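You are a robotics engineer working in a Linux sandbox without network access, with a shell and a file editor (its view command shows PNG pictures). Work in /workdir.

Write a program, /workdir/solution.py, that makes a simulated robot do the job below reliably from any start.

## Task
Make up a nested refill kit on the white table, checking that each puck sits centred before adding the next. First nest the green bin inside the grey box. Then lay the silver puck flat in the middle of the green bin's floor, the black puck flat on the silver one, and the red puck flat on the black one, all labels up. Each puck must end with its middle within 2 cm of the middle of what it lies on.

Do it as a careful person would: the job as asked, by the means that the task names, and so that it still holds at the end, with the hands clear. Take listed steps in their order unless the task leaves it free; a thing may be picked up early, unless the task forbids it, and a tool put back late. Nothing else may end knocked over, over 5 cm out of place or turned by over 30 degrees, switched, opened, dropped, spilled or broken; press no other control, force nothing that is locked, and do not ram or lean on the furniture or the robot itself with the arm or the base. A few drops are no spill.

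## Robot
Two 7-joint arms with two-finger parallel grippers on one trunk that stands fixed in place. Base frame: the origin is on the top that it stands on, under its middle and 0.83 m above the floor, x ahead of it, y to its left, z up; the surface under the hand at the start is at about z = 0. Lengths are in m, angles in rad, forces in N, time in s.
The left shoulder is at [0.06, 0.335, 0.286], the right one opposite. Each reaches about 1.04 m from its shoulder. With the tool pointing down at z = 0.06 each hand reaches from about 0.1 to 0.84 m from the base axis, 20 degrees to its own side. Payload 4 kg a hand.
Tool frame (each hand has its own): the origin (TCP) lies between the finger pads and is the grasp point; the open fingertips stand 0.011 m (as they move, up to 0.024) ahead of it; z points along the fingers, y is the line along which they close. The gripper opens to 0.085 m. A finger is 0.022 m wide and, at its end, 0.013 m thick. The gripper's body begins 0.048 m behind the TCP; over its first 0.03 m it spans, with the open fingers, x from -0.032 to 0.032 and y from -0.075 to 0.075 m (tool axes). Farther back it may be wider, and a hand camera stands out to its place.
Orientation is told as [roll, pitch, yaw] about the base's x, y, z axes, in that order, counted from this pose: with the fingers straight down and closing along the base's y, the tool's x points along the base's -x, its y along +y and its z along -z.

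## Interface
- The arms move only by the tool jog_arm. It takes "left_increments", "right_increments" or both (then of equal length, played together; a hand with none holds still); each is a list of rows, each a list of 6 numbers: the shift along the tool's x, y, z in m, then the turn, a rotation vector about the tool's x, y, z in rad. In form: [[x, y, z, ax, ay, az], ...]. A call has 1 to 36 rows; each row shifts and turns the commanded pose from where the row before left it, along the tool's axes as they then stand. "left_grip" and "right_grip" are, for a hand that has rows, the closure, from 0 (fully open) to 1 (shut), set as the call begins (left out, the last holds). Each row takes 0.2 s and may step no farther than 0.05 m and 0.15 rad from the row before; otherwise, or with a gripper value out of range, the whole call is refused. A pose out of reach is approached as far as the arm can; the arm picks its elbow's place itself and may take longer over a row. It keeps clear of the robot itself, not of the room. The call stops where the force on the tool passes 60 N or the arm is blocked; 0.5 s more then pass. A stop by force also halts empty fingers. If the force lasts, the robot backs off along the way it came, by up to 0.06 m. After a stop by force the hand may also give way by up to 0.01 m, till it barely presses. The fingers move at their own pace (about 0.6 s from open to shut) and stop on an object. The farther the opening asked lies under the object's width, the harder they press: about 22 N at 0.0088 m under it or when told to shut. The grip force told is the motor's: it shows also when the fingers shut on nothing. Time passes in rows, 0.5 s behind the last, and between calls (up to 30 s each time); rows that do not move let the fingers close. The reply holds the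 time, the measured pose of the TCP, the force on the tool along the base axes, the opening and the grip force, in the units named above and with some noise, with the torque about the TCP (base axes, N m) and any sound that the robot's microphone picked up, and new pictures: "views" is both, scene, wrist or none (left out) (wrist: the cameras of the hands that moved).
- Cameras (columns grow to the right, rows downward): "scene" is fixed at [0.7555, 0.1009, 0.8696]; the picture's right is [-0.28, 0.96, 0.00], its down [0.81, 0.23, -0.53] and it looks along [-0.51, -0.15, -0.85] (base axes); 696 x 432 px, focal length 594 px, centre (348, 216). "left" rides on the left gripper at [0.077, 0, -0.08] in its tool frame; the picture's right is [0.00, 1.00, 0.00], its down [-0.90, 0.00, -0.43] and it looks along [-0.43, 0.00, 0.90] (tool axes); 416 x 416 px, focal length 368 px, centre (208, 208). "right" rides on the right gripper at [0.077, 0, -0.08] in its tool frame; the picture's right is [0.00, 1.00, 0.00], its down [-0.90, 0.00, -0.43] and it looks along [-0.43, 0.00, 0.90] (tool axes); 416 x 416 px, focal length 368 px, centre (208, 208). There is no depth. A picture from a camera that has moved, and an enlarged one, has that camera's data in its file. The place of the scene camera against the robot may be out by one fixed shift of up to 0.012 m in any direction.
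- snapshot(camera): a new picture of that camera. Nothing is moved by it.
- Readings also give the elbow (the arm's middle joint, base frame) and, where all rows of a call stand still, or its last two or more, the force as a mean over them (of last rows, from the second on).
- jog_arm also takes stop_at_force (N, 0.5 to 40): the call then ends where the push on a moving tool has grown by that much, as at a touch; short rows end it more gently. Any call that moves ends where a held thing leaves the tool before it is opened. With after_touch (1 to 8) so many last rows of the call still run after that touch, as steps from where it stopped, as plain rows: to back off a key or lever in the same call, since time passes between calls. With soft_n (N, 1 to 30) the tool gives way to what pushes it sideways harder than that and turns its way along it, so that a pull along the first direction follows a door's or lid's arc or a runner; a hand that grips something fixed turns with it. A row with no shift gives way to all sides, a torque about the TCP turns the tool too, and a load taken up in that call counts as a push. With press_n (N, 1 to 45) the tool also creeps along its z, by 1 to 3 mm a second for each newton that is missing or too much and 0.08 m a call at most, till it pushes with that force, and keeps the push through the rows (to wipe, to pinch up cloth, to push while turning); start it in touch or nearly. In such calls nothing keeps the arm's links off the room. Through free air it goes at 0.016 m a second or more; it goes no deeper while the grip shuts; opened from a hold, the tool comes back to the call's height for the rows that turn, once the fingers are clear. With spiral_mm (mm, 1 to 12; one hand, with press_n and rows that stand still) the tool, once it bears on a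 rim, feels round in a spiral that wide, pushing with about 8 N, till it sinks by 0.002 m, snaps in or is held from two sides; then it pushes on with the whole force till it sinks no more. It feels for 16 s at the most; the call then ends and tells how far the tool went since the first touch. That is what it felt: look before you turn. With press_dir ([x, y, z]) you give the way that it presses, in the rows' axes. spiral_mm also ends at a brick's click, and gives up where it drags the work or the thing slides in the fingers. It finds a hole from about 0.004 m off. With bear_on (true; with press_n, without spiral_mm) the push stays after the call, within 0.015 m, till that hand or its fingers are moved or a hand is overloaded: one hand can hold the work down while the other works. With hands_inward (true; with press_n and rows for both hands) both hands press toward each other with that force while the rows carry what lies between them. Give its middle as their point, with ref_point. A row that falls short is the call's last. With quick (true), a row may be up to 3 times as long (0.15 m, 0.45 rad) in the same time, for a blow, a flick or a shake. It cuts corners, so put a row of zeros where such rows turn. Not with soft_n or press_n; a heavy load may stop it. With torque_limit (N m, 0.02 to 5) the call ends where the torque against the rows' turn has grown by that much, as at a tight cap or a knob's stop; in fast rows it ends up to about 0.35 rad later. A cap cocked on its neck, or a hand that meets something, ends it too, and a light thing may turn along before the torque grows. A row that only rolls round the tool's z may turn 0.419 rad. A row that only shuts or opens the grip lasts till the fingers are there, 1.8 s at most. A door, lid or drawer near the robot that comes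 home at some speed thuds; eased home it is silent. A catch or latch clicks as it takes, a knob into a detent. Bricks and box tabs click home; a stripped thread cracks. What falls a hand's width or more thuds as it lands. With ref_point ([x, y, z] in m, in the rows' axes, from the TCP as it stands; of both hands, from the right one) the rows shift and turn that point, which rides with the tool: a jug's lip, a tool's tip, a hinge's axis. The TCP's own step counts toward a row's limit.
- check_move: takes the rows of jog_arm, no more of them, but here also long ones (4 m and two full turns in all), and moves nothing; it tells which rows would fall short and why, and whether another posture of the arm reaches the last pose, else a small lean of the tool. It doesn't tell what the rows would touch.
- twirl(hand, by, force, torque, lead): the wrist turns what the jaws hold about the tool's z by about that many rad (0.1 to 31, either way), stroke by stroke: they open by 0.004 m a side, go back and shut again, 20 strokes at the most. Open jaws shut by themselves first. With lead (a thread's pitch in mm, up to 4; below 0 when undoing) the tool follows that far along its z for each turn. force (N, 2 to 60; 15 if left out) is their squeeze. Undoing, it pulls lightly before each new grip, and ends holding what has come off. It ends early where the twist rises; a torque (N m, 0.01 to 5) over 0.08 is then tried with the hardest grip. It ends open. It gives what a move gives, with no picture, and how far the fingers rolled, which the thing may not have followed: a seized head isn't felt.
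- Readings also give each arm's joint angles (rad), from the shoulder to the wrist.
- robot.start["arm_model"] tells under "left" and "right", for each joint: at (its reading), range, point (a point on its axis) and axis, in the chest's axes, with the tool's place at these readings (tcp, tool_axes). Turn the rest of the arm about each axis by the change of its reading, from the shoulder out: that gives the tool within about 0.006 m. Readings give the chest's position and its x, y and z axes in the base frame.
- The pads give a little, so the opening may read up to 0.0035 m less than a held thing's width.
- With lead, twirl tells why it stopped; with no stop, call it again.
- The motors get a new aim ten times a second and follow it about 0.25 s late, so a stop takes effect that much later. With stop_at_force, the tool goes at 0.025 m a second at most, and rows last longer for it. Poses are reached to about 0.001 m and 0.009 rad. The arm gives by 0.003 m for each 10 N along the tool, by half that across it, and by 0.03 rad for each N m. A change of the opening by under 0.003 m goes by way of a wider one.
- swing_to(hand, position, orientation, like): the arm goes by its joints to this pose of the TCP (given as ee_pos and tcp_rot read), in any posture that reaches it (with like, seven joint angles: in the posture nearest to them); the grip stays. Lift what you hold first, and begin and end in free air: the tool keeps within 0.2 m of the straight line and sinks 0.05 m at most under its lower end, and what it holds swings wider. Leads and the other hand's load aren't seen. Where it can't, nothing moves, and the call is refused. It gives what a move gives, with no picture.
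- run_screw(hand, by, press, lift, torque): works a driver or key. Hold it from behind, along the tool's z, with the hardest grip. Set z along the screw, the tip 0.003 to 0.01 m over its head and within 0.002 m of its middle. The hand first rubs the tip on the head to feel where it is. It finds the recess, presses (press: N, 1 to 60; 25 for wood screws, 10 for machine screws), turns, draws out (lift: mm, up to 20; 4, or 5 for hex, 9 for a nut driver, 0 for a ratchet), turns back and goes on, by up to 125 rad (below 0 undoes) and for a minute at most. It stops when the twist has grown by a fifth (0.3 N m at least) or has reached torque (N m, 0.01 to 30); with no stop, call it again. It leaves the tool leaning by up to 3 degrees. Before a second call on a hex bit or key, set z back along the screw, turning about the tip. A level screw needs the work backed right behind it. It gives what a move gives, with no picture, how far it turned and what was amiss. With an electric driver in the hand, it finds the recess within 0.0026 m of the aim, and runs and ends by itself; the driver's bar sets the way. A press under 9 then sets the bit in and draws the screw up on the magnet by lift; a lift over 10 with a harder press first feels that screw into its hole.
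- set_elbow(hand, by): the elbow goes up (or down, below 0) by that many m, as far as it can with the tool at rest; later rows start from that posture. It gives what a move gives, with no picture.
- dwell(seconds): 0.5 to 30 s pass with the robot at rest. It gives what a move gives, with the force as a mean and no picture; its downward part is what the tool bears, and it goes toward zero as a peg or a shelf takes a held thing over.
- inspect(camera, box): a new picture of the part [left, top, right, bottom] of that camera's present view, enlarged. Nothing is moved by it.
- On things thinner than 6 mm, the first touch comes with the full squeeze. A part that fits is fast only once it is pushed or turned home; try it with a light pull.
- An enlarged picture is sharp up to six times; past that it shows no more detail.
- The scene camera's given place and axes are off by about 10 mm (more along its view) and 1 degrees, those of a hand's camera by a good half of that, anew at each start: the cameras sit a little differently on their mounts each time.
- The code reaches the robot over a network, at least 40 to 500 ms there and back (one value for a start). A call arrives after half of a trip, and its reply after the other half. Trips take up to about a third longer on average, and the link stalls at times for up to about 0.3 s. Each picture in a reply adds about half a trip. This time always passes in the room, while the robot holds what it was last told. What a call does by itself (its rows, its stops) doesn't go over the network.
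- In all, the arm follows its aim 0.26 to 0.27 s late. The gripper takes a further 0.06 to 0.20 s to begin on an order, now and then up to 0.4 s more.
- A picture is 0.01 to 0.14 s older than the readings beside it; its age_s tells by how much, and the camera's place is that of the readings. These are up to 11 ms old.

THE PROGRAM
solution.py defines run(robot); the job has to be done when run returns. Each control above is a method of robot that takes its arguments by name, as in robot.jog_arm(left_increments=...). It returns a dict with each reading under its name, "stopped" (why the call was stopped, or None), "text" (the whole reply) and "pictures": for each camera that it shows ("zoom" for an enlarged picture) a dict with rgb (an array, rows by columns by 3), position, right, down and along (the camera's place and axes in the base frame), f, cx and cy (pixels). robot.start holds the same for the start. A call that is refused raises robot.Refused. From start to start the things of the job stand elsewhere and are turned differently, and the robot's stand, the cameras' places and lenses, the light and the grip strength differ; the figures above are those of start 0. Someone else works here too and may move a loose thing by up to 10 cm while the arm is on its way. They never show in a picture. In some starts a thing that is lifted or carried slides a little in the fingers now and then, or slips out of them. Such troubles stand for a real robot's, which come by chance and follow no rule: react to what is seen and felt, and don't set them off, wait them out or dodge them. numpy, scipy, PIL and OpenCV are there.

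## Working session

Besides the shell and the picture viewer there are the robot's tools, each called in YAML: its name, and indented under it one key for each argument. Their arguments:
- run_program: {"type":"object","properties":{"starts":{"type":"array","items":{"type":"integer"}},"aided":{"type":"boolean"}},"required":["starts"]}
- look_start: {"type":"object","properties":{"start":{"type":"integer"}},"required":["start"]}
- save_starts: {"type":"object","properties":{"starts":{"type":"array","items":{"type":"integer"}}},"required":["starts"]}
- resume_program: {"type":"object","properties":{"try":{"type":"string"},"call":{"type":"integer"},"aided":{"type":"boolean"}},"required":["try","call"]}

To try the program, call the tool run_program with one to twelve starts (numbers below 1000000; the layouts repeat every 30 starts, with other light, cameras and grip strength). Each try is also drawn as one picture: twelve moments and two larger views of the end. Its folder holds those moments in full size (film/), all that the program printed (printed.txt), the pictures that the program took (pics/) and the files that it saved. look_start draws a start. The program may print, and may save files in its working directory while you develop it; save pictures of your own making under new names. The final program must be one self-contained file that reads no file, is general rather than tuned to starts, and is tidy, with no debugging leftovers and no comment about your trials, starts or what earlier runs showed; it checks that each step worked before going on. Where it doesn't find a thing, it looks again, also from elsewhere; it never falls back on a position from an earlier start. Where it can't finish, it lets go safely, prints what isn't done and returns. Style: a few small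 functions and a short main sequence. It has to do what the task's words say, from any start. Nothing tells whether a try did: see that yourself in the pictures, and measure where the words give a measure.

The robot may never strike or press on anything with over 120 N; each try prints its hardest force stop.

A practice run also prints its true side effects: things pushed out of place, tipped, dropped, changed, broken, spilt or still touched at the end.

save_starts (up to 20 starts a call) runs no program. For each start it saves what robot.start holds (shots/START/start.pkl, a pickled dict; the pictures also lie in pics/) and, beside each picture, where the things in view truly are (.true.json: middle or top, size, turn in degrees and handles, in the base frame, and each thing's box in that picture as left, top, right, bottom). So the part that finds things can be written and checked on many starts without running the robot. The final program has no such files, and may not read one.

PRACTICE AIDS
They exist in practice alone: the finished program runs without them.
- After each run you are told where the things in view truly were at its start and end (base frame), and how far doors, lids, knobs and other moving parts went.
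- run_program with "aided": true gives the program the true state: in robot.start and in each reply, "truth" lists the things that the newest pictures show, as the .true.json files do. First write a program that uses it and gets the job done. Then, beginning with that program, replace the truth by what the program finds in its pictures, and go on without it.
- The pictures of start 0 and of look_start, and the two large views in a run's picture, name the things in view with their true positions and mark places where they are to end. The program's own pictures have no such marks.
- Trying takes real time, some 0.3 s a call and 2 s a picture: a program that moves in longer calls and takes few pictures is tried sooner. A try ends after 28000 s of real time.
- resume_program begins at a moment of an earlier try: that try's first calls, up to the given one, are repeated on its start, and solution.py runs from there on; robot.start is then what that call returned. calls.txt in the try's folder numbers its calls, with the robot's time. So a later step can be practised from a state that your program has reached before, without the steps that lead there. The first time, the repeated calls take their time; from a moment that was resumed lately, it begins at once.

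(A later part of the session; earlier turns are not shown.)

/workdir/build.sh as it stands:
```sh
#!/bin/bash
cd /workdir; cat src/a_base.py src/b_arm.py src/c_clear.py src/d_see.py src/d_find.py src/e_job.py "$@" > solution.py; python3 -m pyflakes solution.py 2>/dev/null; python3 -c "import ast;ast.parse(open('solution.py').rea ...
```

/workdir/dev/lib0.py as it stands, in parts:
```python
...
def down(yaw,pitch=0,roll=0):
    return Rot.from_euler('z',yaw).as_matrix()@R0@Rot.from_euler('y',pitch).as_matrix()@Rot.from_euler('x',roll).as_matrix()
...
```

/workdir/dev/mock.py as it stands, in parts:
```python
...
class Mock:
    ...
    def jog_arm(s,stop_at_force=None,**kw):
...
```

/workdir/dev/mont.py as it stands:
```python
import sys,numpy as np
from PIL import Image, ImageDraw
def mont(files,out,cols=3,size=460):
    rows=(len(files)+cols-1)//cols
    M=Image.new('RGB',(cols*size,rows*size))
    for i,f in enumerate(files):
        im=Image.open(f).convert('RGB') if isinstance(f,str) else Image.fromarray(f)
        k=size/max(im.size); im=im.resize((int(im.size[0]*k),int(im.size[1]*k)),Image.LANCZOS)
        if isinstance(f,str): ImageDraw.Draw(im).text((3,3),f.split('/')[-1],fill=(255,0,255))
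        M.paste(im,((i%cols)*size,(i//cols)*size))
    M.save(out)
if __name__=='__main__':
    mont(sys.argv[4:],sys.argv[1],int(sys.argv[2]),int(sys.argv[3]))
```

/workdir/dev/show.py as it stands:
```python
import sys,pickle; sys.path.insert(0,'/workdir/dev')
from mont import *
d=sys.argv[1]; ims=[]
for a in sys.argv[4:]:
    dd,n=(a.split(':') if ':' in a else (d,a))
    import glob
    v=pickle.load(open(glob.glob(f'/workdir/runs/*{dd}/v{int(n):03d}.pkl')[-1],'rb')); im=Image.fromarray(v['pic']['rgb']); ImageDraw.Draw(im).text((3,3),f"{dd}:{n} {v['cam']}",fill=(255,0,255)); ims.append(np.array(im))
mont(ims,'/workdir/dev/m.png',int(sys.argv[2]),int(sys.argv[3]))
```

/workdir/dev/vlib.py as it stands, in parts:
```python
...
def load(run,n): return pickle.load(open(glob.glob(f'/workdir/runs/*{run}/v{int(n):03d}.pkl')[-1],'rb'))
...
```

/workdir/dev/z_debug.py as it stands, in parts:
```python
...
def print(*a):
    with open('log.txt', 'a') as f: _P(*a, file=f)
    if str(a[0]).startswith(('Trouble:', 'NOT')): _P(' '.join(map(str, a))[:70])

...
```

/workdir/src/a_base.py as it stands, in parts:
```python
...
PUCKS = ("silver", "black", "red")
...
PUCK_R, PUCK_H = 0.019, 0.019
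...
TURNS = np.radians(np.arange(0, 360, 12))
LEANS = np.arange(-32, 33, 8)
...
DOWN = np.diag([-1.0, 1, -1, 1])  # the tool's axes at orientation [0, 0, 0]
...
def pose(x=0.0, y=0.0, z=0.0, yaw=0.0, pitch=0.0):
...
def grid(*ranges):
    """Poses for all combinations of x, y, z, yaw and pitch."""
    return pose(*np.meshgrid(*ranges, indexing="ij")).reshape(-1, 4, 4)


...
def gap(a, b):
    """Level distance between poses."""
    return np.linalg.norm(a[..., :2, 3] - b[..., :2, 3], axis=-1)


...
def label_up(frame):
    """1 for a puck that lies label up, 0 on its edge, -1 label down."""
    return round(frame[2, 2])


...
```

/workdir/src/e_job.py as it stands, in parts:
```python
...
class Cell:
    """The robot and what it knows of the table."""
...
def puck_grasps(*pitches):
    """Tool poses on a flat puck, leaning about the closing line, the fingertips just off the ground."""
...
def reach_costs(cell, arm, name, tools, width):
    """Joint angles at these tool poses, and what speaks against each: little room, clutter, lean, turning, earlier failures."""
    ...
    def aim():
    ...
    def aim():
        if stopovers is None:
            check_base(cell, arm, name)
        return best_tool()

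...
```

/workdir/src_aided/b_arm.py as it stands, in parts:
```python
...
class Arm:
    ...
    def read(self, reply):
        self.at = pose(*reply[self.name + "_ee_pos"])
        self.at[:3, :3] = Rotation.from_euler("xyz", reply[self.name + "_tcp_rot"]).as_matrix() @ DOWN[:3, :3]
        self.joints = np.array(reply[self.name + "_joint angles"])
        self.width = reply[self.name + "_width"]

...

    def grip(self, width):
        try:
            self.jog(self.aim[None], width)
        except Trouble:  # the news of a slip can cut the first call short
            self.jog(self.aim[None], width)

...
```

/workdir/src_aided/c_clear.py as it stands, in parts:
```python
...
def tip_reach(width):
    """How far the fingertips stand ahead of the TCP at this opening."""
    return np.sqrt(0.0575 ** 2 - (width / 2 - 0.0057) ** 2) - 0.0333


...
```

run_program:
  starts: [122,123,125,126,128,129,130,132,133,136,139,143]
  aided: true

```text
start 122: the program ran to its end; ended at 2558 s after 1073 calls; force stops 0; side effects: none; picture: runs/015_start122/film.png
truly, at the start (base frame, m): parts bin middle [0.302, 0.422, 0.036], turned -178.0 degrees; spare box top [0.224, -0.111, 0.004], turned 80.0 degrees; puck middle [0.443, -0.068, 0.01], turned -18.0 degrees; first green parts bin top [0.303, 0.422, 0.003], turned -178.0 degrees; puck middle [0.153, 0.016, 0.01], turned 72.0 degrees; puck middle [0.302, -0.266, 0.01], turned 125.0 degrees; ring binder middle [0.55, 0.5, 0.159], turned -90.0 degrees; clipboard middle [0.61, 0.149, 0.009], turned 0.0 degrees; parts box middle [0.224, -0.111, 0.03], turned 80.0 degrees; cross screwdriver middle [0.51, -0.201, 0.015], turned -84.0 degrees
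truly, at the end (base frame, m): parts bin middle [0.219, -0.11, 0.04], turned -11.0 degrees; puck middle [0.225, -0.112, 0.017], turned 39.0 degrees; first green parts bin top [0.218, -0.11, 0.007], turned -11.0 degrees; puck middle [0.519, -0.03, 0.01], turned -67.0 degrees; puck middle [0.302, -0.266, 0.01], turned 125.0 degrees; spray bottle trigger middle [0.47, -0.583, 0.225], turned to -0.0 degrees (shut 0.0, open 20.0)
truly, parts that move: spray bottle trigger turns from 0 (shut) to 20 (open) degrees: -0 at the start, -0 to -0 on the way, -0 at the end
Trouble: dropped silver [0.015 0.001]
Trouble: the black is not in the fingers
NOT DONE: the black does not sit on the silver.
NOT DONE: the red does not sit on the black.

start 123: the program ran to its end; ended at 154 s after 54 calls; force stops 0; side effects: none; picture: runs/015_start123/film.png
truly, at the start (base frame, m): parts bin middle [0.38, 0.382, 0.036], turned -6.0 degrees; spare box top [0.268, 0.126, 0.004], turned -72.0 degrees; puck middle [0.261, -0.024, 0.01], turned 15.0 degrees; puck middle [0.119, -0.042, 0.01], turned 127.0 degrees; puck middle [0.147, -0.205, 0.01], turned 165.0 degrees; parts box middle [0.268, 0.126, 0.03], turned -72.0 degrees; cross screwdriver middle [0.51, -0.076, 0.015], turned -84.0 degrees; ring binder middle [0.55, 0.5, 0.159], turned -90.0 degrees
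truly, at the end (base frame, m): parts bin middle [0.503, 0.212, 0.065], turned 38.0 degrees; spare box top [0.268, 0.126, 0.004], turned -72.0 degrees; puck middle [0.261, -0.024, 0.01], turned 15.0 degrees; puck middle [0.119, -0.042, 0.01], turned 127.0 degrees; puck middle [0.147, -0.205, 0.01], turned 165.0 degrees; spray bottle trigger middle [0.47, -0.583, 0.225], turned to -0.0 degrees (shut 0.0, open 20.0)
truly, parts that move: spray bottle trigger turns from 0 (shut) to 20 (open) degrees: -0 at the start, -0 to -0 on the way, -0 at the end
Trouble: stopped in row 15 (left hand): the held thing left the tool; 
Trouble: the bin is not where it was
Trouble: the bin is not where it was
NOT DONE: the bin does not sit on the box.
NOT DONE: the silver does not sit on the bin.
NOT DONE: the black does not sit on the silver.
NOT DONE: the red does not sit on the black.

start 125: the program ran to its end; ended at 154 s after 61 calls; force stops 0; side effects: silver puck was dropped, not set down; silver puck doesn't lie flat; picture: runs/015_start125/film.png
truly, at the start (base frame, m): parts bin middle [0.232, 0.393, 0.036], turned -74.0 degrees; spare box top [0.223, -0.015, 0.004], turned -84.0 degrees; puck middle [0.378, -0.062, 0.01], turned -171.0 degrees; first green parts bin top [0.231, 0.394, 0.003], turned -74.0 degrees; puck middle [0.074, -0.112, 0.01], turned 45.0 degrees; puck middle [0.204, -0.233, 0.01], turned -2.0 degrees; ring binder middle [0.55, 0.4, 0.159], turned -90.0 degrees; cross screwdriver middle [0.51, -0.303, 0.015], turned -84.0 degrees; parts box middle [0.223, -0.015, 0.03], turned -84.0 degrees; clipboard middle [0.61, 0.047, 0.009], turned 0.0 degrees
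truly, at the end (base frame, m): parts bin middle [0.229, -0.015, 0.04], turned 5.0 degrees; puck middle [0.204, -0.233, 0.01], turned -2.0 degrees
Trouble: stopped in row 9 (right hand): the held thing left the tool; 
Trouble: the silver lies where no hand can take it
Trouble: the silver lies where no hand can take it
NOT DONE: the silver does not sit on the bin.
NOT DONE: the black does not sit on the silver.
NOT DONE: the red does not sit on the black.

start 126: the program ran to its end; ended at 248 s after 107 calls; force stops 0; side effects: red puck was dropped, not set down; red puck doesn't lie flat; picture: runs/015_start126/film.png
truly, at the start (base frame, m): parts bin middle [0.237, 0.277, 0.036], turned 116.0 degrees; spare box top [0.284, 0.009, 0.004], turned -4.0 degrees; puck middle [0.446, -0.106, 0.01], turned -146.0 degrees; first green parts bin top [0.238, 0.277, 0.003], turned 116.0 degrees; puck middle [0.119, -0.066, 0.01], turned 3.0 degrees; puck middle [0.41, -0.202, 0.01], turned -123.0 degrees; ring binder middle [0.55, 0.45, 0.159], turned -90.0 degrees; parts box middle [0.284, 0.009, 0.03], turned -4.0 degrees; clipboard middle [0.61, 0.092, 0.009], turned 0.0 degrees; cross screwdriver middle [0.51, -0.258, 0.015], turned -84.0 degrees
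truly, at the end (base frame, m): parts bin middle [0.278, 0.013, 0.04], turned 86.0 degrees; spare box top [0.284, 0.009, 0.004], turned -4.0 degrees; puck middle [0.28, 0.006, 0.017], turned -120.0 degrees; first green parts bin top [0.278, 0.012, 0.007], turned 86.0 degrees; puck middle [0.28, 0.006, 0.036], turned -43.0 degrees; puck middle [0.303, 0.039, 0.026], turned -96.0 degrees
truly, parts that move: spray bottle trigger turns from 0 (shut) to 20 (open) degrees: -0 at the start, -0 to -0 on the way, -0 at the end
Trouble: the bin was moved
Trouble: the bin cannot be taken as planned
Trouble: dropped red [0.032 0.034]
Trouble: the red lies where no hand can take it
Trouble: the red lies where no hand can take it
NOT DONE: the red does not sit on the black.

start 128: the program ran to its end; ended at 174 s after 60 calls; force stops 0; side effects: none; picture: runs/015_start128/film.png
truly, at the start (base frame, m): parts bin middle [0.187, 0.314, 0.036], turned -93.0 degrees; spare box top [0.218, 0.019, 0.004], turned -23.0 degrees; puck middle [0.209, -0.239, 0.01], turned 91.0 degrees; first green parts bin top [0.187, 0.315, 0.003], turned -93.0 degrees; puck middle [0.093, -0.173, 0.01], turned 127.0 degrees; puck middle [0.188, -0.308, 0.01], turned -6.0 degrees; cross screwdriver middle [0.362, -0.15, 0.015], turned -84.0 degrees; hex key set middle [0.55, -0.4, 0.014], turned -100.0 degrees; clipboard middle [0.462, 0.2, 0.009], turned 0.0 degrees; parts box middle [0.218, 0.019, 0.03], turned -23.0 degrees
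truly, at the end (base frame, m): parts bin middle [0.216, 0.023, 0.04], turned -113.0 degrees; spare box top [0.218, 0.019, 0.004], turned -23.0 degrees; puck middle [0.211, 0.0, 0.017], turned 30.0 degrees; first green parts bin top [0.216, 0.024, 0.007], turned -113.0 degrees; puck middle [0.093, -0.173, 0.01], turned 127.0 degrees; puck middle [0.188, -0.308, 0.01], turned -6.0 degrees; spray bottle trigger middle [0.47, -0.583, 0.225], turned to -0.0 degrees (shut 0.0, open 20.0)
truly, parts that move: spray bottle trigger turns from 0 (shut) to 20 (open) degrees: -0 at the start, -0 to -0 on the way, -0 at the end
Trouble: dropped silver [-0.    -0.026]
Trouble: the silver lies where no hand can take it
Trouble: the silver lies where no hand can take it
NOT DONE: the silver does not sit on the bin.
NOT DONE: the black does not sit on the silver.
NOT DONE: the red does not sit on the black.

start 129: the program ran to its end; ended at 223 s after 97 calls; force stops 0; side effects: red puck was dropped, not set down; red puck doesn't lie flat; picture: runs/015_start129/film.png
truly, at the start (base frame, m): parts bin middle [0.258, 0.294, 0.036], turned 9.0 degrees; spare box top [0.343, 0.113, 0.004], turned -78.0 degrees; puck middle [0.428, -0.155, 0.01], turned -161.0 degrees; first green parts bin top [0.257, 0.294, 0.003], turned 9.0 degrees; puck middle [0.13, -0.026, 0.01], turned 129.0 degrees; puck middle [0.201, -0.337, 0.01], turned 103.0 degrees; cross screwdriver middle [0.51, -0.152, 0.015], turned -84.0 degrees; parts box middle [0.343, 0.113, 0.03], turned -78.0 degrees; ring binder middle [0.55, 0.4, 0.159], turned -90.0 degrees
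truly, at the end (base frame, m): parts bin middle [0.343, 0.118, 0.04], turned 12.0 degrees; spare box top [0.343, 0.113, 0.004], turned -78.0 degrees; puck middle [0.334, 0.116, 0.017], turned -161.0 degrees; first green parts bin top [0.342, 0.117, 0.007], turned 12.0 degrees; puck middle [0.331, 0.114, 0.036], turned 80.0 degrees; puck middle [0.374, 0.096, 0.026], turned 82.0 degrees
Trouble: dropped red [0.018 0.032]
Trouble: the red lies where no hand can take it
Trouble: the red lies where no hand can take it
NOT DONE: the red does not sit on the black.

start 130: the program ran to its end; ended at 197 s after 89 calls; force stops 0; side effects: black puck was dropped, not set down; black puck doesn't lie flat; picture: runs/015_start130/film.png
truly, at the start (base frame, m): parts bin middle [0.103, 0.176, 0.036], turned -18.0 degrees; spare box top [0.383, -0.014, 0.004], turned -9.0 degrees; puck middle [0.591, -0.119, 0.01], turned 38.0 degrees; puck middle [0.142, 0.017, 0.01], turned 111.0 degrees; puck middle [0.374, -0.404, 0.01], turned -121.0 degrees; cross screwdriver middle [0.51, -0.214, 0.015], turned -84.0 degrees; parts box middle [0.383, -0.014, 0.03], turned -9.0 degrees; ring binder middle [0.55, 0.4, 0.159], turned -90.0 degrees
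truly, at the end (base frame, m): parts bin middle [0.383, -0.013, 0.04], turned -98.0 degrees; puck middle [0.377, -0.01, 0.017], turned 70.0 degrees; first green parts bin top [0.383, -0.013, 0.007], turned -98.0 degrees; puck middle [0.414, -0.012, 0.026], turned -75.0 degrees; puck middle [0.374, -0.404, 0.01], turned -121.0 degrees
Trouble: dropped black [0.004 0.02 ]
Trouble: the black lies where no hand can take it
Trouble: the black is not in the fingers
Trouble: the black lies where no hand can take it
NOT DONE: the black does not sit on the silver.
NOT DONE: the red does not sit on the black.

start 132: the program ran to its end; ended at 198 s after 82 calls; force stops 0; side effects: black puck was dropped, not set down; black puck doesn't lie flat; picture: runs/015_start132/film.png
truly, at the start (base frame, m): parts bin middle [0.217, 0.437, 0.036], turned -115.0 degrees; spare box top [0.266, 0.032, 0.004], turned -8.0 degrees; puck middle [0.348, -0.202, 0.01], turned 119.0 degrees; puck middle [0.104, -0.065, 0.01], turned -42.0 degrees; puck middle [0.215, -0.394, 0.01], turned 115.0 degrees; ring binder middle [0.5, 0.4, 0.159], turned -90.0 degrees; clipboard middle [0.56, 0.142, 0.009], turned 0.0 degrees; parts box middle [0.266, 0.032, 0.03], turned -8.0 degrees; cross screwdriver middle [0.46, -0.208, 0.015], turned -84.0 degrees
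truly, at the end (base frame, m): parts bin middle [0.27, 0.031, 0.04], turned -99.0 degrees; spare box top [0.266, 0.032, 0.004], turned -9.0 degrees; puck middle [0.271, 0.039, 0.017], turned 151.0 degrees; first green parts bin top [0.27, 0.032, 0.007], turned -99.0 degrees; puck middle [0.3, 0.062, 0.026], turned 121.0 degrees; puck middle [0.215, -0.394, 0.01], turned 115.0 degrees; spray bottle trigger middle [0.42, -0.683, 0.225], turned to -0.0 degrees (shut 0.0, open 20.0); ring binder middle [0.5, 0.4, 0.159], turned -90.0 degrees
truly, parts that move: spray bottle trigger turns from 0 (shut) to 20 (open) degrees: -0 at the start, -0 to -0 on the way, -0 at the end
Trouble: dropped black [-0.003 -0.004]
Trouble: the black lies where no hand can take it
Trouble: the black lies where no hand can take it
NOT DONE: the black does not sit on the silver.
NOT DONE: the red does not sit on the black.

start 133: the program ran to its end; ended at 162 s after 60 calls; force stops 0; side effects: none; picture: runs/015_start133/film.png
truly, at the start (base frame, m): parts bin middle [0.218, 0.331, 0.036], turned 30.0 degrees; spare box top [0.327, -0.001, 0.004], turned -158.0 degrees; puck middle [0.294, -0.18, 0.01], turned 118.0 degrees; puck middle [0.109, -0.089, 0.01], turned 96.0 degrees; puck middle [0.209, -0.202, 0.01], turned -157.0 degrees; ring binder middle [0.55, 0.5, 0.159], turned -90.0 degrees; clipboard middle [0.61, 0.142, 0.009], turned 0.0 degrees; parts box middle [0.327, -0.001, 0.03], turned -158.0 degrees; cross screwdriver middle [0.51, -0.208, 0.015], turned -84.0 degrees
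truly, at the end (base frame, m): parts bin middle [0.327, 0.004, 0.04], turned -73.0 degrees; spare box top [0.327, -0.001, 0.004], turned -158.0 degrees; puck middle [0.354, -0.015, 0.017], turned 21.0 degrees; first green parts bin top [0.327, 0.005, 0.007], turned -73.0 degrees; puck middle [0.109, -0.089, 0.01], turned 96.0 degrees; puck middle [0.209, -0.202, 0.01], turned -157.0 degrees; spray bottle trigger middle [0.47, -0.583, 0.225], turned to -0.0 degrees (shut 0.0, open 20.0)
truly, parts that move: spray bottle trigger turns from 0 (shut) to 20 (open) degrees: -0 at the start, -0 to -0 on the way, -0 at the end
Trouble: dropped silver [-0.033  0.028]
Trouble: the silver lies where no hand can take it
Trouble: the silver lies where no hand can take it
NOT DONE: the silver does not sit on the bin.
NOT DONE: the black does not sit on the silver.
NOT DONE: the red does not sit on the black.

start 136: the program ran to its end; ended at 151 s after 59 calls; force stops 0; side effects: none; picture: runs/015_start136/film.png
truly, at the start (base frame, m): parts bin middle [0.313, 0.241, 0.036], turned -30.0 degrees; puck middle [0.417, -0.094, 0.01], turned 129.0 degrees; first green parts bin top [0.313, 0.241, 0.003], turned -30.0 degrees; puck middle [0.139, -0.001, 0.01], turned 178.0 degrees; puck middle [0.176, -0.28, 0.01], turned -82.0 degrees; ring binder middle [0.55, 0.4, 0.159], turned -90.0 degrees; cross screwdriver middle [0.51, -0.172, 0.015], turned -84.0 degrees; parts box middle [0.141, 0.146, 0.03], turned 0.0 degrees
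truly, at the end (base frame, m): parts bin middle [0.148, 0.152, 0.04], turned -90.0 degrees; spare box top [0.141, 0.146, 0.004], turned 0.0 degrees; puck middle [0.167, 0.163, 0.017], turned -161.0 degrees; first green parts bin top [0.147, 0.153, 0.007], turned -90.0 degrees; puck middle [0.139, -0.001, 0.01], turned 178.0 degrees; puck middle [0.176, -0.28, 0.01], turned -82.0 degrees
Trouble: dropped silver [0.022 0.006]
Trouble: the silver lies where no hand can take it
Trouble: the silver lies where no hand can take it
NOT DONE: the silver does not sit on the bin.
NOT DONE: the black does not sit on the silver.
NOT DONE: the red does not sit on the black.

start 139: the program ran to its end; ended at 198 s after 73 calls; force stops 0; side effects: silver puck doesn't lie flat; picture: runs/015_start139/film.png
truly, at the start (base frame, m): parts bin middle [0.246, 0.39, 0.036], turned 115.0 degrees; spare box top [0.283, 0.096, 0.004], turned -131.0 degrees; puck middle [0.325, -0.258, 0.01], turned 81.0 degrees; first green parts bin top [0.246, 0.389, 0.003], turned 115.0 degrees; puck middle [0.205, -0.065, 0.01], turned 111.0 degrees; puck middle [0.297, -0.324, 0.01], turned -76.0 degrees; ring binder middle [0.55, 0.45, 0.159], turned -90.0 degrees; cross screwdriver middle [0.51, -0.122, 0.015], turned -84.0 degrees; parts box middle [0.283, 0.096, 0.03], turned -131.0 degrees; clipboard middle [0.61, 0.228, 0.009], turned 0.0 degrees
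truly, at the end (base frame, m): parts bin middle [0.28, 0.085, 0.04], turned -39.0 degrees; spare box top [0.283, 0.096, 0.004], turned -131.0 degrees; puck middle [0.302, 0.061, 0.026], turned -44.0 degrees; first green parts bin top [0.279, 0.086, 0.007], turned -39.0 degrees; puck middle [0.205, -0.065, 0.01], turned 111.0 degrees; puck middle [0.297, -0.324, 0.01], turned -76.0 degrees; spray bottle trigger middle [0.47, -0.633, 0.225], turned to -0.0 degrees (shut 0.0, open 20.0)
truly, parts that move: spray bottle trigger turns from 0 (shut) to 20 (open) degrees: -0 at the start, -0 to -0 on the way, -0 at the end
Trouble: dropped silver [-0.003 -0.032]
Trouble: the silver lies where no hand can take it
Trouble: the silver lies where no hand can take it
NOT DONE: the silver does not sit on the bin.
NOT DONE: the black does not sit on the silver.
NOT DONE: the red does not sit on the black.

start 143: the program ran to its end; ended at 206 s after 88 calls; force stops 0; side effects: red puck doesn't lie flat; picture: runs/015_start143/film.png
truly, at the start (base frame, m): parts bin middle [0.301, 0.335, 0.036], turned 0.0 degrees; spare box top [0.169, 0.065, 0.004], turned -153.0 degrees; puck middle [0.403, -0.207, 0.01], turned -147.0 degrees; first green parts bin top [0.3, 0.335, 0.003], turned 0.0 degrees; puck middle [0.294, -0.393, 0.01], turned -134.0 degrees; puck middle [0.385, -0.416, 0.01], turned 52.0 degrees; ring binder middle [0.55, 0.4, 0.159], turned -90.0 degrees; clipboard middle [0.61, 0.155, 0.009], turned 0.0 degrees; parts box middle [0.169, 0.065, 0.03], turned -153.0 degrees; cross screwdriver middle [0.51, -0.195, 0.015], turned -84.0 degrees
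truly, at the end (base frame, m): parts bin middle [0.169, 0.068, 0.04], turned 117.0 degrees; spare box top [0.169, 0.065, 0.004], turned -153.0 degrees; puck middle [0.171, 0.06, 0.017], turned -127.0 degrees; first green parts bin top [0.169, 0.068, 0.007], turned 117.0 degrees; puck middle [0.17, 0.06, 0.036], turned -126.0 degrees; puck middle [0.136, 0.047, 0.026], turned 117.0 degrees
truly, parts that move: spray bottle trigger turns from 0 (shut) to 20 (open) degrees: -0 at the start, -0 to -0 on the way, -0 at the end
Trouble: dropped red [-0.025 -0.025]
Trouble: the red lies where no hand can take it
Trouble: the red lies where no hand can take it
NOT DONE: the red does not sit on the black.
```

```bash
cd /workdir && grep -vE "z0.5[0-9] (binder|box|bin) " runs/015_start122/log.txt | cut -c1-110 | sed -n 22,48p; echo; tail -n 16 runs/015_start123/log.txt | cut -c1-110; tail -n 12 runs/015_start125/log.txt | cut -c1-110; ls runs/015_start125/v*|tail -1;  ls runs/015_start123/v*|tail -1
```

```text
plan black right cost 0.5 w 0.066 pitch -8 to [0.222 0.071 0.027] t=128.3 call 51
  v15 z0.21 black m2.8 at [0.153 0.017 0.01 ] up1 err [-0.  1.  0.] tilt 0
  v16 z0.15 black m2.7 at [0.153 0.017 0.01 ] up1 err [-0.  1.  0.] tilt 0
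Trouble: the black is not in the fingers
  v17 z0.32 black m1.9 at [ 0.092 -0.006  0.01 ] up1 err [-2.  2.  0.] tilt 0
plan black left cost 2.3 w 0.066 pitch 24 to [0.365 0.035 0.029] t=169.4 call 66
  v18 z0.26 black m2.4 at [ 0.092 -0.008  0.01 ] up1 err [-2.  0.  0.] tilt 0
  v19 z0.21 black m2.3 at [ 0.092 -0.008  0.01 ] up1 err [-2. -0.  0.] tilt 0
release black [2. 1. 2.] 0.0377
  v20 z0.26 black m2.8 at [0.358 0.03  0.01 ] up1 err [-2. -1.  0.] tilt 0
plan black left cost 0.1 w 0.066 pitch 0 to [0.44  0.07  0.026] t=201.6 call 80
  v21 z0.24 black m2.7 at [0.358 0.03  0.01 ] up1 err [-2. -1.  0.] tilt 0
  v22 z0.18 black m2.7 at [0.358 0.031 0.01 ] up1 err [-2. -0.  0.] tilt 0
release black [-1.  1.  0.] 0.0375
  v23 z0.24 black m2.7 at [0.44  0.011 0.01 ] up1 err [-2. -2.  0.] tilt 0
plan black left cost 0.1 w 0.066 pitch 0 to [ 0.42  -0.07   0.026] t=235.6 call 95
  v24 z0.24 black m2.7 at [0.44  0.012 0.01 ] up1 err [-2. -1.  0.] tilt 0
  v25 z0.18 black m2.7 at [0.441 0.012 0.01 ] up1 err [-1. -1.  0.] tilt 0
release black [-2. -3.  2.] 0.0376
  v26 z0.24 black m2.7 at [ 0.423 -0.071  0.01 ] up1 err [-1. -0.  0.] tilt 0
plan black left cost 0.1 w 0.066 pitch 0 to [ 0.4   -0.15   0.026] t=267.4 call 109
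  v27 z0.24 black m2.7 at [ 0.423 -0.072  0.01 ] up1 err [-1. -1.  0.] tilt 0
  v28 z0.18 black m2.7 at [ 0.423 -0.072  0.01 ] up1 err [-1. -1.  0.] tilt 0
release black [2. 2. 3.] 0.038
  v29 z0.24 black m2.8 at [ 0.399 -0.148  0.01 ] up1 err [-2. -0.  0.] tilt 0
plan black left cost 0.1 w 0.066 pitch 0 to [ 0.4   -0.01   0.026] t=300.0 call 123
  v30 z0.24 black m2.7 at [ 0.399 -0.148  0.01 ] up1 err [-2.  0.  0.] tilt 0

  v10 z0.52 bin m1.6 at [0.537 0.236 0.   ] up1 err [34. 24.  9.] tilt 78 BAD
plan bin right cost 0.9 w 0.04 pitch -8 to [0.209 0.108 0.076] t=103.2 call 36
  v11 z0.27 bin m0.5 at [0.515 0.197 0.   ] up1 err [ 12. -15.   9.] tilt 78 MISS
Trouble: the bin is not where it was
  v12 z0.33 box m0.7 at [0.265 0.124 0.   ] up1 err [-3. -2.  0.] tilt None MISS
  v12 z0.33 bin m-1.0 at [0.504 0.221 0.   ] up1 err [1. 9. 9.] tilt 78 MISS
  v13 z0.52 bin m-0.0 at [0.503 0.198 0.   ] up1 err [ -0. -14.   9.] tilt 78 MISS
  v14 z0.52 bin m2.4 at [0.539 0.235 0.   ] up1 err [36. 23.  9.] tilt 78 BAD
plan bin left cost 0.9 w 0.04 pitch -8 to [0.209 0.106 0.076] t=133.6 call 49
  v15 z0.28 bin m-0.4 at [0.49  0.213 0.   ] up1 err [-13.   1.   9.] tilt 78 MISS
Trouble: the bin is not where it was
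NOT DONE: the bin does not sit on the box.
NOT DONE: the silver does not sit on the bin.
NOT DONE: the black does not sit on the silver.
NOT DONE: the red does not sit on the black.
T 154.3
  v15 z0.23 silver m2.5 at [ 0.349 -0.119  0.01 ] up1 err [ 1. -3.  0.] tilt 0
  v16 z0.17 silver m2.4 at [ 0.348 -0.118  0.01 ] up1 err [ 0. -2.  0.] tilt 0
Trouble: stopped in row 9 (right hand): the held thing left the tool; the commanded pose is now the measured o
  v17 z0.33 silver m1.0 at [ 0.23  -0.045  0.026] up0 err [ 2. -5.  1.] tilt 90
Trouble: the silver lies where no hand can take it
  v18 z0.33 silver m1.7 at [ 0.229 -0.045  0.026] up0 err [ 1. -5.  1.] tilt 90
Trouble: the silver lies where no hand can take it
The bin sits on the box, 3 mm off its middle.
NOT DONE: the silver does not sit on the bin.
NOT DONE: the black does not sit on the silver.
NOT DONE: the red does not sit on the black.
T 153.4
runs/015_start125/v018.pkl
runs/015_start123/v015.pkl
```

```bash
cd /workdir && L=""; for s in 125 126 129 130 132 139 143; do n=$(ls runs/015_start$s/v*|tail -1 | sed 's/.*v0*//; s/.pkl//'); L="$L 015_start$s:$n"; tail -n 8 runs/015_start$s/log.txt | grep "^  v" | tail -1 | cut -c1-100; done; python3 dev/show.py x 5 290 015_start123:11 015_start123:12 015_start123:15 $L
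```

```text
  v18 z0.33 silver m1.7 at [ 0.229 -0.045  0.026] up0 err [ 1. -5.  1.] tilt 90
  v30 z0.34 red m1.7 at [0.302 0.038 0.026] up0 err [-1. -1.  0.] tilt 90
  v25 z0.34 red m1.7 at [0.373 0.097 0.026] up0 err [-1.  1.  1.] tilt 90
  v25 z0.32 black m1.7 at [ 0.41  -0.005  0.045] up0 err [-4.  7. 19.] tilt 90 BAD
  v22 z0.33 black m1.7 at [0.297 0.063 0.026] up0 err [-3.  1.  0.] tilt 90
  v21 z0.33 silver m1.0 at [0.301 0.062 0.026] up0 err [-1.  1. -0.] tilt 90
  v25 z0.32 red m1.7 at [0.136 0.049 0.026] up0 err [-0.  2.  0.] tilt 90
```

View /workdir/dev/m.png

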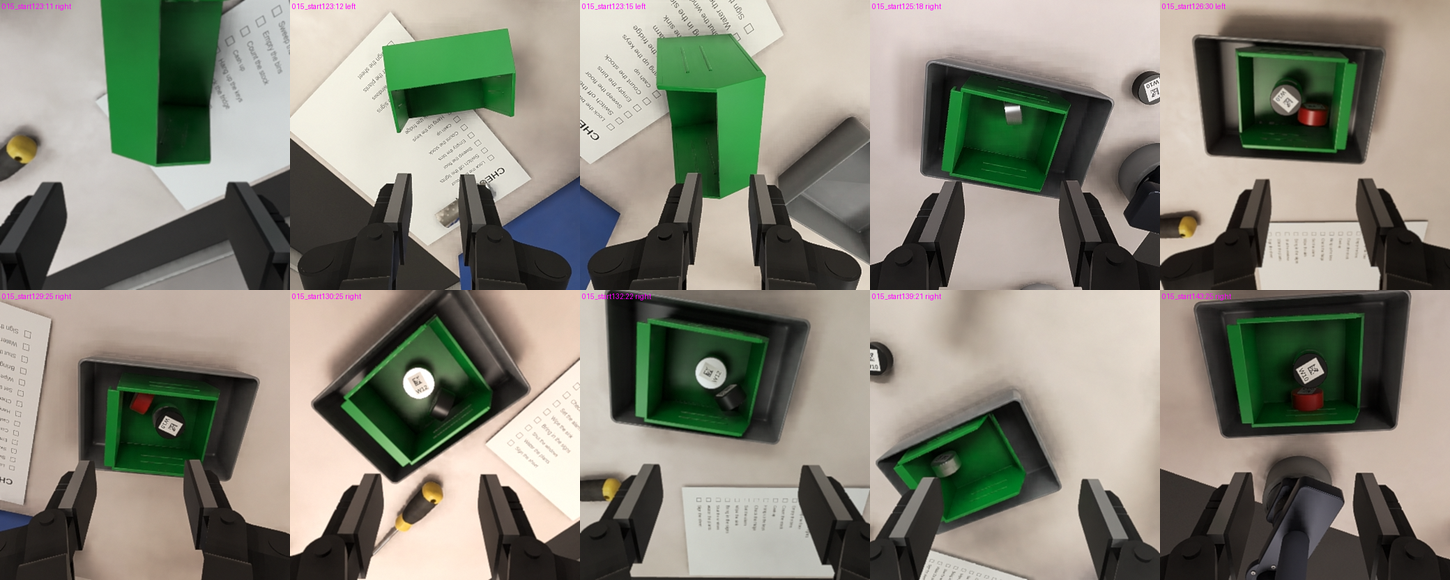

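```bash
cd /workdir && python3 - <<'EOF'
p='src/b_arm.py'; s=open(p).read()
s=s.replace('''    def grip(self, width):''','''    def rub(self, shift, force):
        """Go by this level shift while pressing down."""
        axes, count = self.aim[:3, :3], int(np.linalg.norm(shift) / 0.004) + 1
        rows = [[0.0] * 6] * 4 + [[*(np.r_[shift, 0] @ axes / count).tolist(), 0, 0, 0]] * count
        self.read(self.robot.jog_arm(**{self.name + "_increments": rows}, press_n=force, press_dir=(-axes[2]).tolist()))
        self.aim = self.at

    def grip(self, width):''')
open(p,'w').write(s)
EOF
cat > dev/t35.py <<'EOF'
import sys; sys.argv=['x']
exec(open('/workdir/dev/mock.py').read().split("if __name__")[0])
import glob
np.set_printoptions(precision=3,suppress=True,linewidth=200)
def faces(z,leans): return (pose(pitch=-np.pi/2)@pose(z=z,yaw=[[np.pi/2],[-np.pi/2]])@pose(pitch=np.radians(leans))@pose(z=tip_reach(PUCK_H)-0.011)@DOWN).reshape(-1,4,4)
for s in (125,126,129,130,132,139,143,128,133,136):
    v=pickle.load(open(sorted(glob.glob(f'/workdir/runs/015_start{s}/v*.pkl'))[-1],'rb'))
    m=Mock(s%30); cell=Cell(m); cell.things=dict(v['known']); cell.eyes.clutter[:]=0; B=np.linalg.inv(cell.things['bin']); out=[]
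    if s==130: cell.things['black'][:3,3]=0.414,-0.012,0.026
    inb=sorted([p for p in PUCKS if p in cell.things and gap(cell.things[p],cell.things['bin'])<0.055],key=lambda p:-cell.things[p][2,3]*abs(label_up(cell.things[p])))
    for p in inb:
        f=cell.things[p]; c=lambda T,w:round(float(min(reach_costs(cell,a,p,T,w)[1].min() for a in cell.arms)),1)
        top=f[2,3]+(PUCK_H/2 if label_up(f) else PUCK_R)
        dr=c(grid(*f[:2,3],top,TURNS,np.radians(LEANS))@pose(z=tip_reach(0))@DOWN,0)
        if label_up(f):
            T=(pose(*f[:3,3])@pose(yaw=TURNS))[:,None]@puck_grasps(*LEANS); out.append(f"{p}{(B@f)[:2,3]} w52 {c(T,.052)} w46 {c(T,.046)} drag {dr}")
            if len(inb)>1: del cell.things[p]
        else:
            out.append(f"{p}{(B@f)[:2,3]} ax{(B@f)[:2,2].round(1)} faces {c(f@faces(0.011,LEANS),.034)} {c(f@faces(0.016,LEANS),.030)} drag {dr}")
    print(s,' | '.join(out))
EOF
export OMP_NUM_THREADS=1 OPENBLAS_NUM_THREADS=1; python3 dev/t35.py
```

```text
125 silver[ 0.003 -0.029] ax[0.9 0.4] faces inf inf drag 0.9
126 black[-0.003 -0.002] w52 3.9 w46 3.5 drag 0.8 | silver[-0.003 -0.002] w52 4.3 w46 3.6 drag 1.0 | red[ 0.025 -0.02 ] ax[1.  0.2] faces inf inf drag 1.1
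129 black[-0.011  0.003] w52 3.3 w46 2.8 drag 0.4 | silver[-0.008  0.003] w52 3.3 w46 2.6 drag 0.4 | red[ 0.026 -0.026] ax[ 0.9 -0.4] faces inf inf drag 1.2
130 silver[-0.003 -0.   ] w52 3.9 w46 3.1 drag 1.1 | black[-0.006  0.033] ax[ 1.  -0.3] faces inf inf drag 0.9
132 silver[-0.007 -0.001] w52 3.5 w46 2.8 drag 0.9 | black[-0.033  0.021] ax[1.  0.1] faces inf inf drag 0.7
139 
143 black[-0.009  0.003] w52 3.0 w46 2.6 drag 0.6 | silver[-0.008  0.003] w52 3.2 w46 2.4 drag 0.6 | red[-0.005  0.04 ] ax[-0. -1.] faces inf inf drag inf
128 silver[0.024 0.005] w52 inf w46 inf drag 1.0
133 silver[0.024 0.021] w52 inf w46 inf drag 1.9
136 silver[-0.014  0.023] w52 inf w46 2.2 drag 0.5
```

```bash
cd /workdir && cat build.sh && wc -l src/* && cat src/a_base.py src/b_arm.py
```

```text
#!/bin/bash
cd /workdir; cat src/a_base.py src/b_arm.py src/c_clear.py src/d_see.py src/d_find.py src/e_job.py "$@" > solution.py; python3 -m pyflakes solution.py 2>/dev/null; python3 -c "import ast;ast.parse(open('solution.py').read())"; wc solution.py
  103 src/a_base.py
  111 src/b_arm.py
  112 src/c_clear.py
  253 src/d_find.py
  222 src/d_see.py
   37 src/d_truth.py
  423 src/e_job.py
 1261 total
"""Nest the green bin in the grey box, then stack the silver, black and red pucks in the bin.

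Poses are 4x4 matrices in the base frame; most functions take whole arrays of them.
"""
from collections import Counter, namedtuple
from itertools import dropwhile, product

import cv2
import numpy as np
from scipy import ndimage, special
from scipy.spatial import ConvexHull
from scipy.spatial.transform import Rotation

PUCKS = ("silver", "black", "red")
BASES = {"bin": "box", "silver": "bin", "black": "silver", "red": "black"}  # what goes on what, in this order
PUCK_R, PUCK_H = 0.019, 0.019
BOX_FLOOR, BIN_FLOOR, BIN_H = 0.004, 0.003, 0.072
STACK_SHIFT = 0.009  # toward the bin's low front, so that the knuckles clear its back wall
OPEN = 0.085
TURNS = np.radians(np.arange(0, 360, 12))
LEANS = np.arange(-32, 33, 8)
MAP_STEP = 0.005
HIGH = 0.40  # above everything on the table
LOW = 0.07  # the last look is taken from this far above a grasp
TOUCH = 4  # N
CLEAR_MOVE = 0.01  # more than a sighting from a poor place is off
MOST_STEPS = 80
PATIENCE = 6  # how often the same trouble may come
DOWN = np.diag([-1.0, 1, -1, 1])  # the tool's axes at orientation [0, 0, 0]

# The TCP's height when passing, how far the thing may sag in the fingers, and the grip's widths before, on and off it.
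Handling = namedtuple("Handling", "hover sag openings held release")
HANDLING = {"bin": Handling(0.21, 0.03, (0.04,), (0.0005, 0.02), 0.024)}
HANDLING.update(dict.fromkeys(PUCKS, Handling(0.15, 0.012, (0.066, 0.052), (0.015, 0.044), 0.045)))


class Trouble(Exception):
    """A step did not work out."""


# ---------------------------------------------------------------- geometry

def pose(x=0.0, y=0.0, z=0.0, yaw=0.0, pitch=0.0):
    x, y, z, yaw, pitch = np.broadcast_arrays(x, y, z, yaw, pitch)
    out = np.tile(np.eye(4), x.shape + (1, 1))
    turn = Rotation.from_euler("ZY", np.stack([yaw.ravel(), pitch.ravel()], -1))
    out[..., :3, :3] = turn.as_matrix().reshape(x.shape + (3, 3))
    out[..., :3, 3] = np.stack([x, y, z], -1)
    return out


NOWHERE = pose(9, 9, -1)


def grid(*ranges):
    """Poses for all combinations of x, y, z, yaw and pitch."""
    return pose(*np.meshgrid(*ranges, indexing="ij")).reshape(-1, 4, 4)


def place(frames, points):
    """Points given in these frames, in the base frame."""
    return points @ np.swapaxes(frames[..., :3, :3], -1, -2) + frames[..., None, :3, 3]


def raised(frames, by):
    return pose(z=by) @ frames


def step(a, b):
    """Shift and rotation vector from pose a to pose b, in a's axes."""
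    change = np.linalg.inv(a) @ b
    return np.r_[change[:3, 3], Rotation.from_matrix(change[:3, :3]).as_rotvec()]


def gap(a, b):
    """Level distance between poses."""
    return np.linalg.norm(a[..., :2, 3] - b[..., :2, 3], axis=-1)


def unlike(a, b):
    """A distance between poses that counts their turn too."""
    return np.linalg.norm(a[..., :3, 3] - b[..., :3, 3], axis=-1) + 0.04 * np.linalg.norm(a[..., :3, :3] - b[..., :3, :3], axis=(-1, -2))


def heading(frame):
    return np.arctan2(frame[1, 0], frame[0, 0])


def label_up(frame):
    """1 for a puck that lies label up, 0 on its edge, -1 label down."""
    return round(frame[2, 2])


def line(a, b, stride=0.03, turn=0.13):
    """Poses along the straight way from a to b, without a itself."""
    whole = step(a, b)
    count = int(max(np.linalg.norm(whole[:3]) / stride, np.linalg.norm(whole[3:]) / turn)) + 1
    parts = np.arange(1, count + 1)[:, None] / count * whole
    out = np.tile(np.eye(4), (count, 1, 1))
    out[:, :3, :3], out[:, :3, 3] = Rotation.from_rotvec(parts[:, 3:]).as_matrix(), parts[:, :3]
    return a @ out


# ---------------------------------------------------------------- arms

class Arm:
    """One arm: its kinematics, its newest readings and the pose that it was last told."""

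    def __init__(self, robot, name):
        model, chest = robot.start["arm_model"][name], np.array(robot.start["chest position"])
        self.robot, self.name, self.side = robot, name, 1 if name == "left" else -1
        self.zero, self.limits = np.array(model["at"]), np.array(model["range"])
        self.points, self.axes = model["point"] + chest, np.array(model["axis"])
        self.axes /= np.linalg.norm(self.axes, axis=1, keepdims=True)
        self.twists = np.zeros((7, 4, 4))
        self.twists[:, :3, :3] = np.cross(np.eye(3), self.axes[:, None])
        self.twists[:, :3, 3] = np.cross(self.points, self.axes)
        self.tool = pose(*(model["tcp"] + chest))
        self.tool[:3, :3] = np.transpose(model["tool_axes"])
        self.base = pose(*self.points[0, :2])
        self.bearings, self.rest = ((-1.9, 1.9), 1.0) if name == "left" else ((-0.5, 1.9), -0.2)
        self.read(robot.start)
        self.aim = self.at

    def read(self, reply):
        self.at = pose(*reply[self.name + "_ee_pos"])
        self.at[:3, :3] = Rotation.from_euler("xyz", reply[self.name + "_tcp_rot"]).as_matrix() @ DOWN[:3, :3]
        self.joints = np.array(reply[self.name + "_joint angles"])
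        self.width = reply[self.name + "_width"]

    def forward(self, joints):
        """Tool poses, and the point and axis of each joint, for rows of joint angles."""
        frames, points, axes = np.tile(np.eye(4), (len(joints), 1, 1)), [], []
        for twist, point, axis, angle in zip(self.twists, self.points, self.axes, (joints - self.zero).T):
            points.append(frames[:, :3, :3] @ point + frames[:, :3, 3])
            axes.append(frames[:, :3, :3] @ axis)
            angle = angle[:, None, None]
            frames = frames @ (np.eye(4) + np.sin(angle) * twist + (1 - np.cos(angle)) * (twist @ twist))
        return frames @ self.tool, np.stack(points, 1), np.stack(axes, 1)

    def inverse(self, tools):
        """Elbow-up joint angles for tool poses, and their room to the limits (below 0: out of reach)."""
        wrist = tools[:, :3, 3] - 0.31 * tools[:, :3, 2] - self.points[0]
        joints = np.tile([0, 0.4, 0, 1.7, 0, 1.0, 0], (len(tools), 1))
        joints[:, 0] = np.arctan2(wrist[:, 1], wrist[:, 0]) * np.sign(self.axes[0, 2])
        for count in range(20):
            now, points, axes = self.forward(joints)
            turn = Rotation.from_matrix(tools[:, :3, :3] @ now[:, :3, :3].transpose(0, 2, 1)).as_rotvec()
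            error = np.c_[tools[:, :3, 3] - now[:, :3, 3], turn]
            if count == 0:
                joints[:, 6] = np.sum(turn * axes[:, 6], 1)
                continue
            rates = np.concatenate([np.cross(axes, now[:, None, :3, 3] - points), axes], 2)
            rates[:, 2] = 0
            change = (rates @ np.linalg.solve(rates.transpose(0, 2, 1) @ rates + 1e-4 * np.eye(6), error[..., None]))[..., 0]
            joints += change / np.maximum(1, np.abs(change).max(1, keepdims=True) / 0.4)
        joints = (joints + np.pi) % (2 * np.pi) - np.pi
        spare = np.array([[0.3, 0.1, 0, 0.3, 1.4, 0.1, 0.2], [0.3, 0.1, 0, 0.07, 1.4, 0.1, 0.2]])
        room = np.minimum(joints - self.limits[:, 0] - spare[0], self.limits[:, 1] - spare[1] - joints).min(1)
        return joints, np.where(np.abs(error).max(1) < 1e-3, room, -1)

    def jog(self, path, width=None, touch=None):
        """Follow a path of poses; with touch, up to a push of so many N. Tells whether that push came."""
        options = {} if width is None else {self.name + "_grip": float(1 - width / OPEN)}
        if touch:
            options["stop_at_force"] = touch
        for first in range(0, len(path), 36):
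            part = np.concatenate([self.aim[None], path[first:first + 36]])
            rows = [step(a, b).tolist() for a, b in zip(part, part[1:])]
            reply = self.robot.jog_arm(**{self.name + "_increments": rows}, **options)
            self.read(reply)
            self.aim = part[-1]
            miss = np.abs(step(self.at, self.aim))
            if reply["stopped"] or miss[:3].max() > 0.008 or miss[3:].max() > 0.04:
                self.aim = self.at
                if touch and "as much as was asked" in (reply["stopped"] or ""):
                    return True
                raise Trouble(reply["stopped"] or f"the {self.name} hand fell short")
        return False

    def move(self, goal, touch=None, stride=0.03):
        return self.jog(line(self.aim, goal, stride), touch=touch)

    def rub(self, shift, force):
        """Go by this level shift while pressing down."""
        axes, count = self.aim[:3, :3], int(np.linalg.norm(shift) / 0.004) + 1
        rows = [[0.0] * 6] * 4 + [[*(np.r_[shift, 0] @ axes / count).tolist(), 0, 0, 0]] * count
        self.read(self.robot.jog_arm(**{self.name + "_increments": rows}, press_n=force, press_dir=(-axes[2]).tolist()))
        self.aim = self.at

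    def grip(self, width):
        try:
            self.jog(self.aim[None], width)
        except Trouble:  # the news of a slip can cut the first call short
            self.jog(self.aim[None], width)

    def lift_elbow(self):
        if abs(self.joints[2]) > 0.5:
            self.read(self.robot.set_elbow(hand=self.name, by=0.2))

    def swing(self, goal):
        """Go by the joints into the elbow-up posture at this pose."""
        angles = Rotation.from_matrix((goal @ DOWN)[:3, :3]).as_euler("xyz")
        try:
            reply = self.robot.swing_to(hand=self.name, position=goal[:3, 3].tolist(), orientation=angles.tolist(),
                                        like=self.inverse(goal[None])[0][0].tolist())
        except self.robot.Refused as refusal:
            raise Trouble(str(refusal)) from refusal
        self.read(reply)
        self.aim = self.at if reply["stopped"] else goal
        if reply["stopped"]:
            raise Trouble(reply["stopped"])
```

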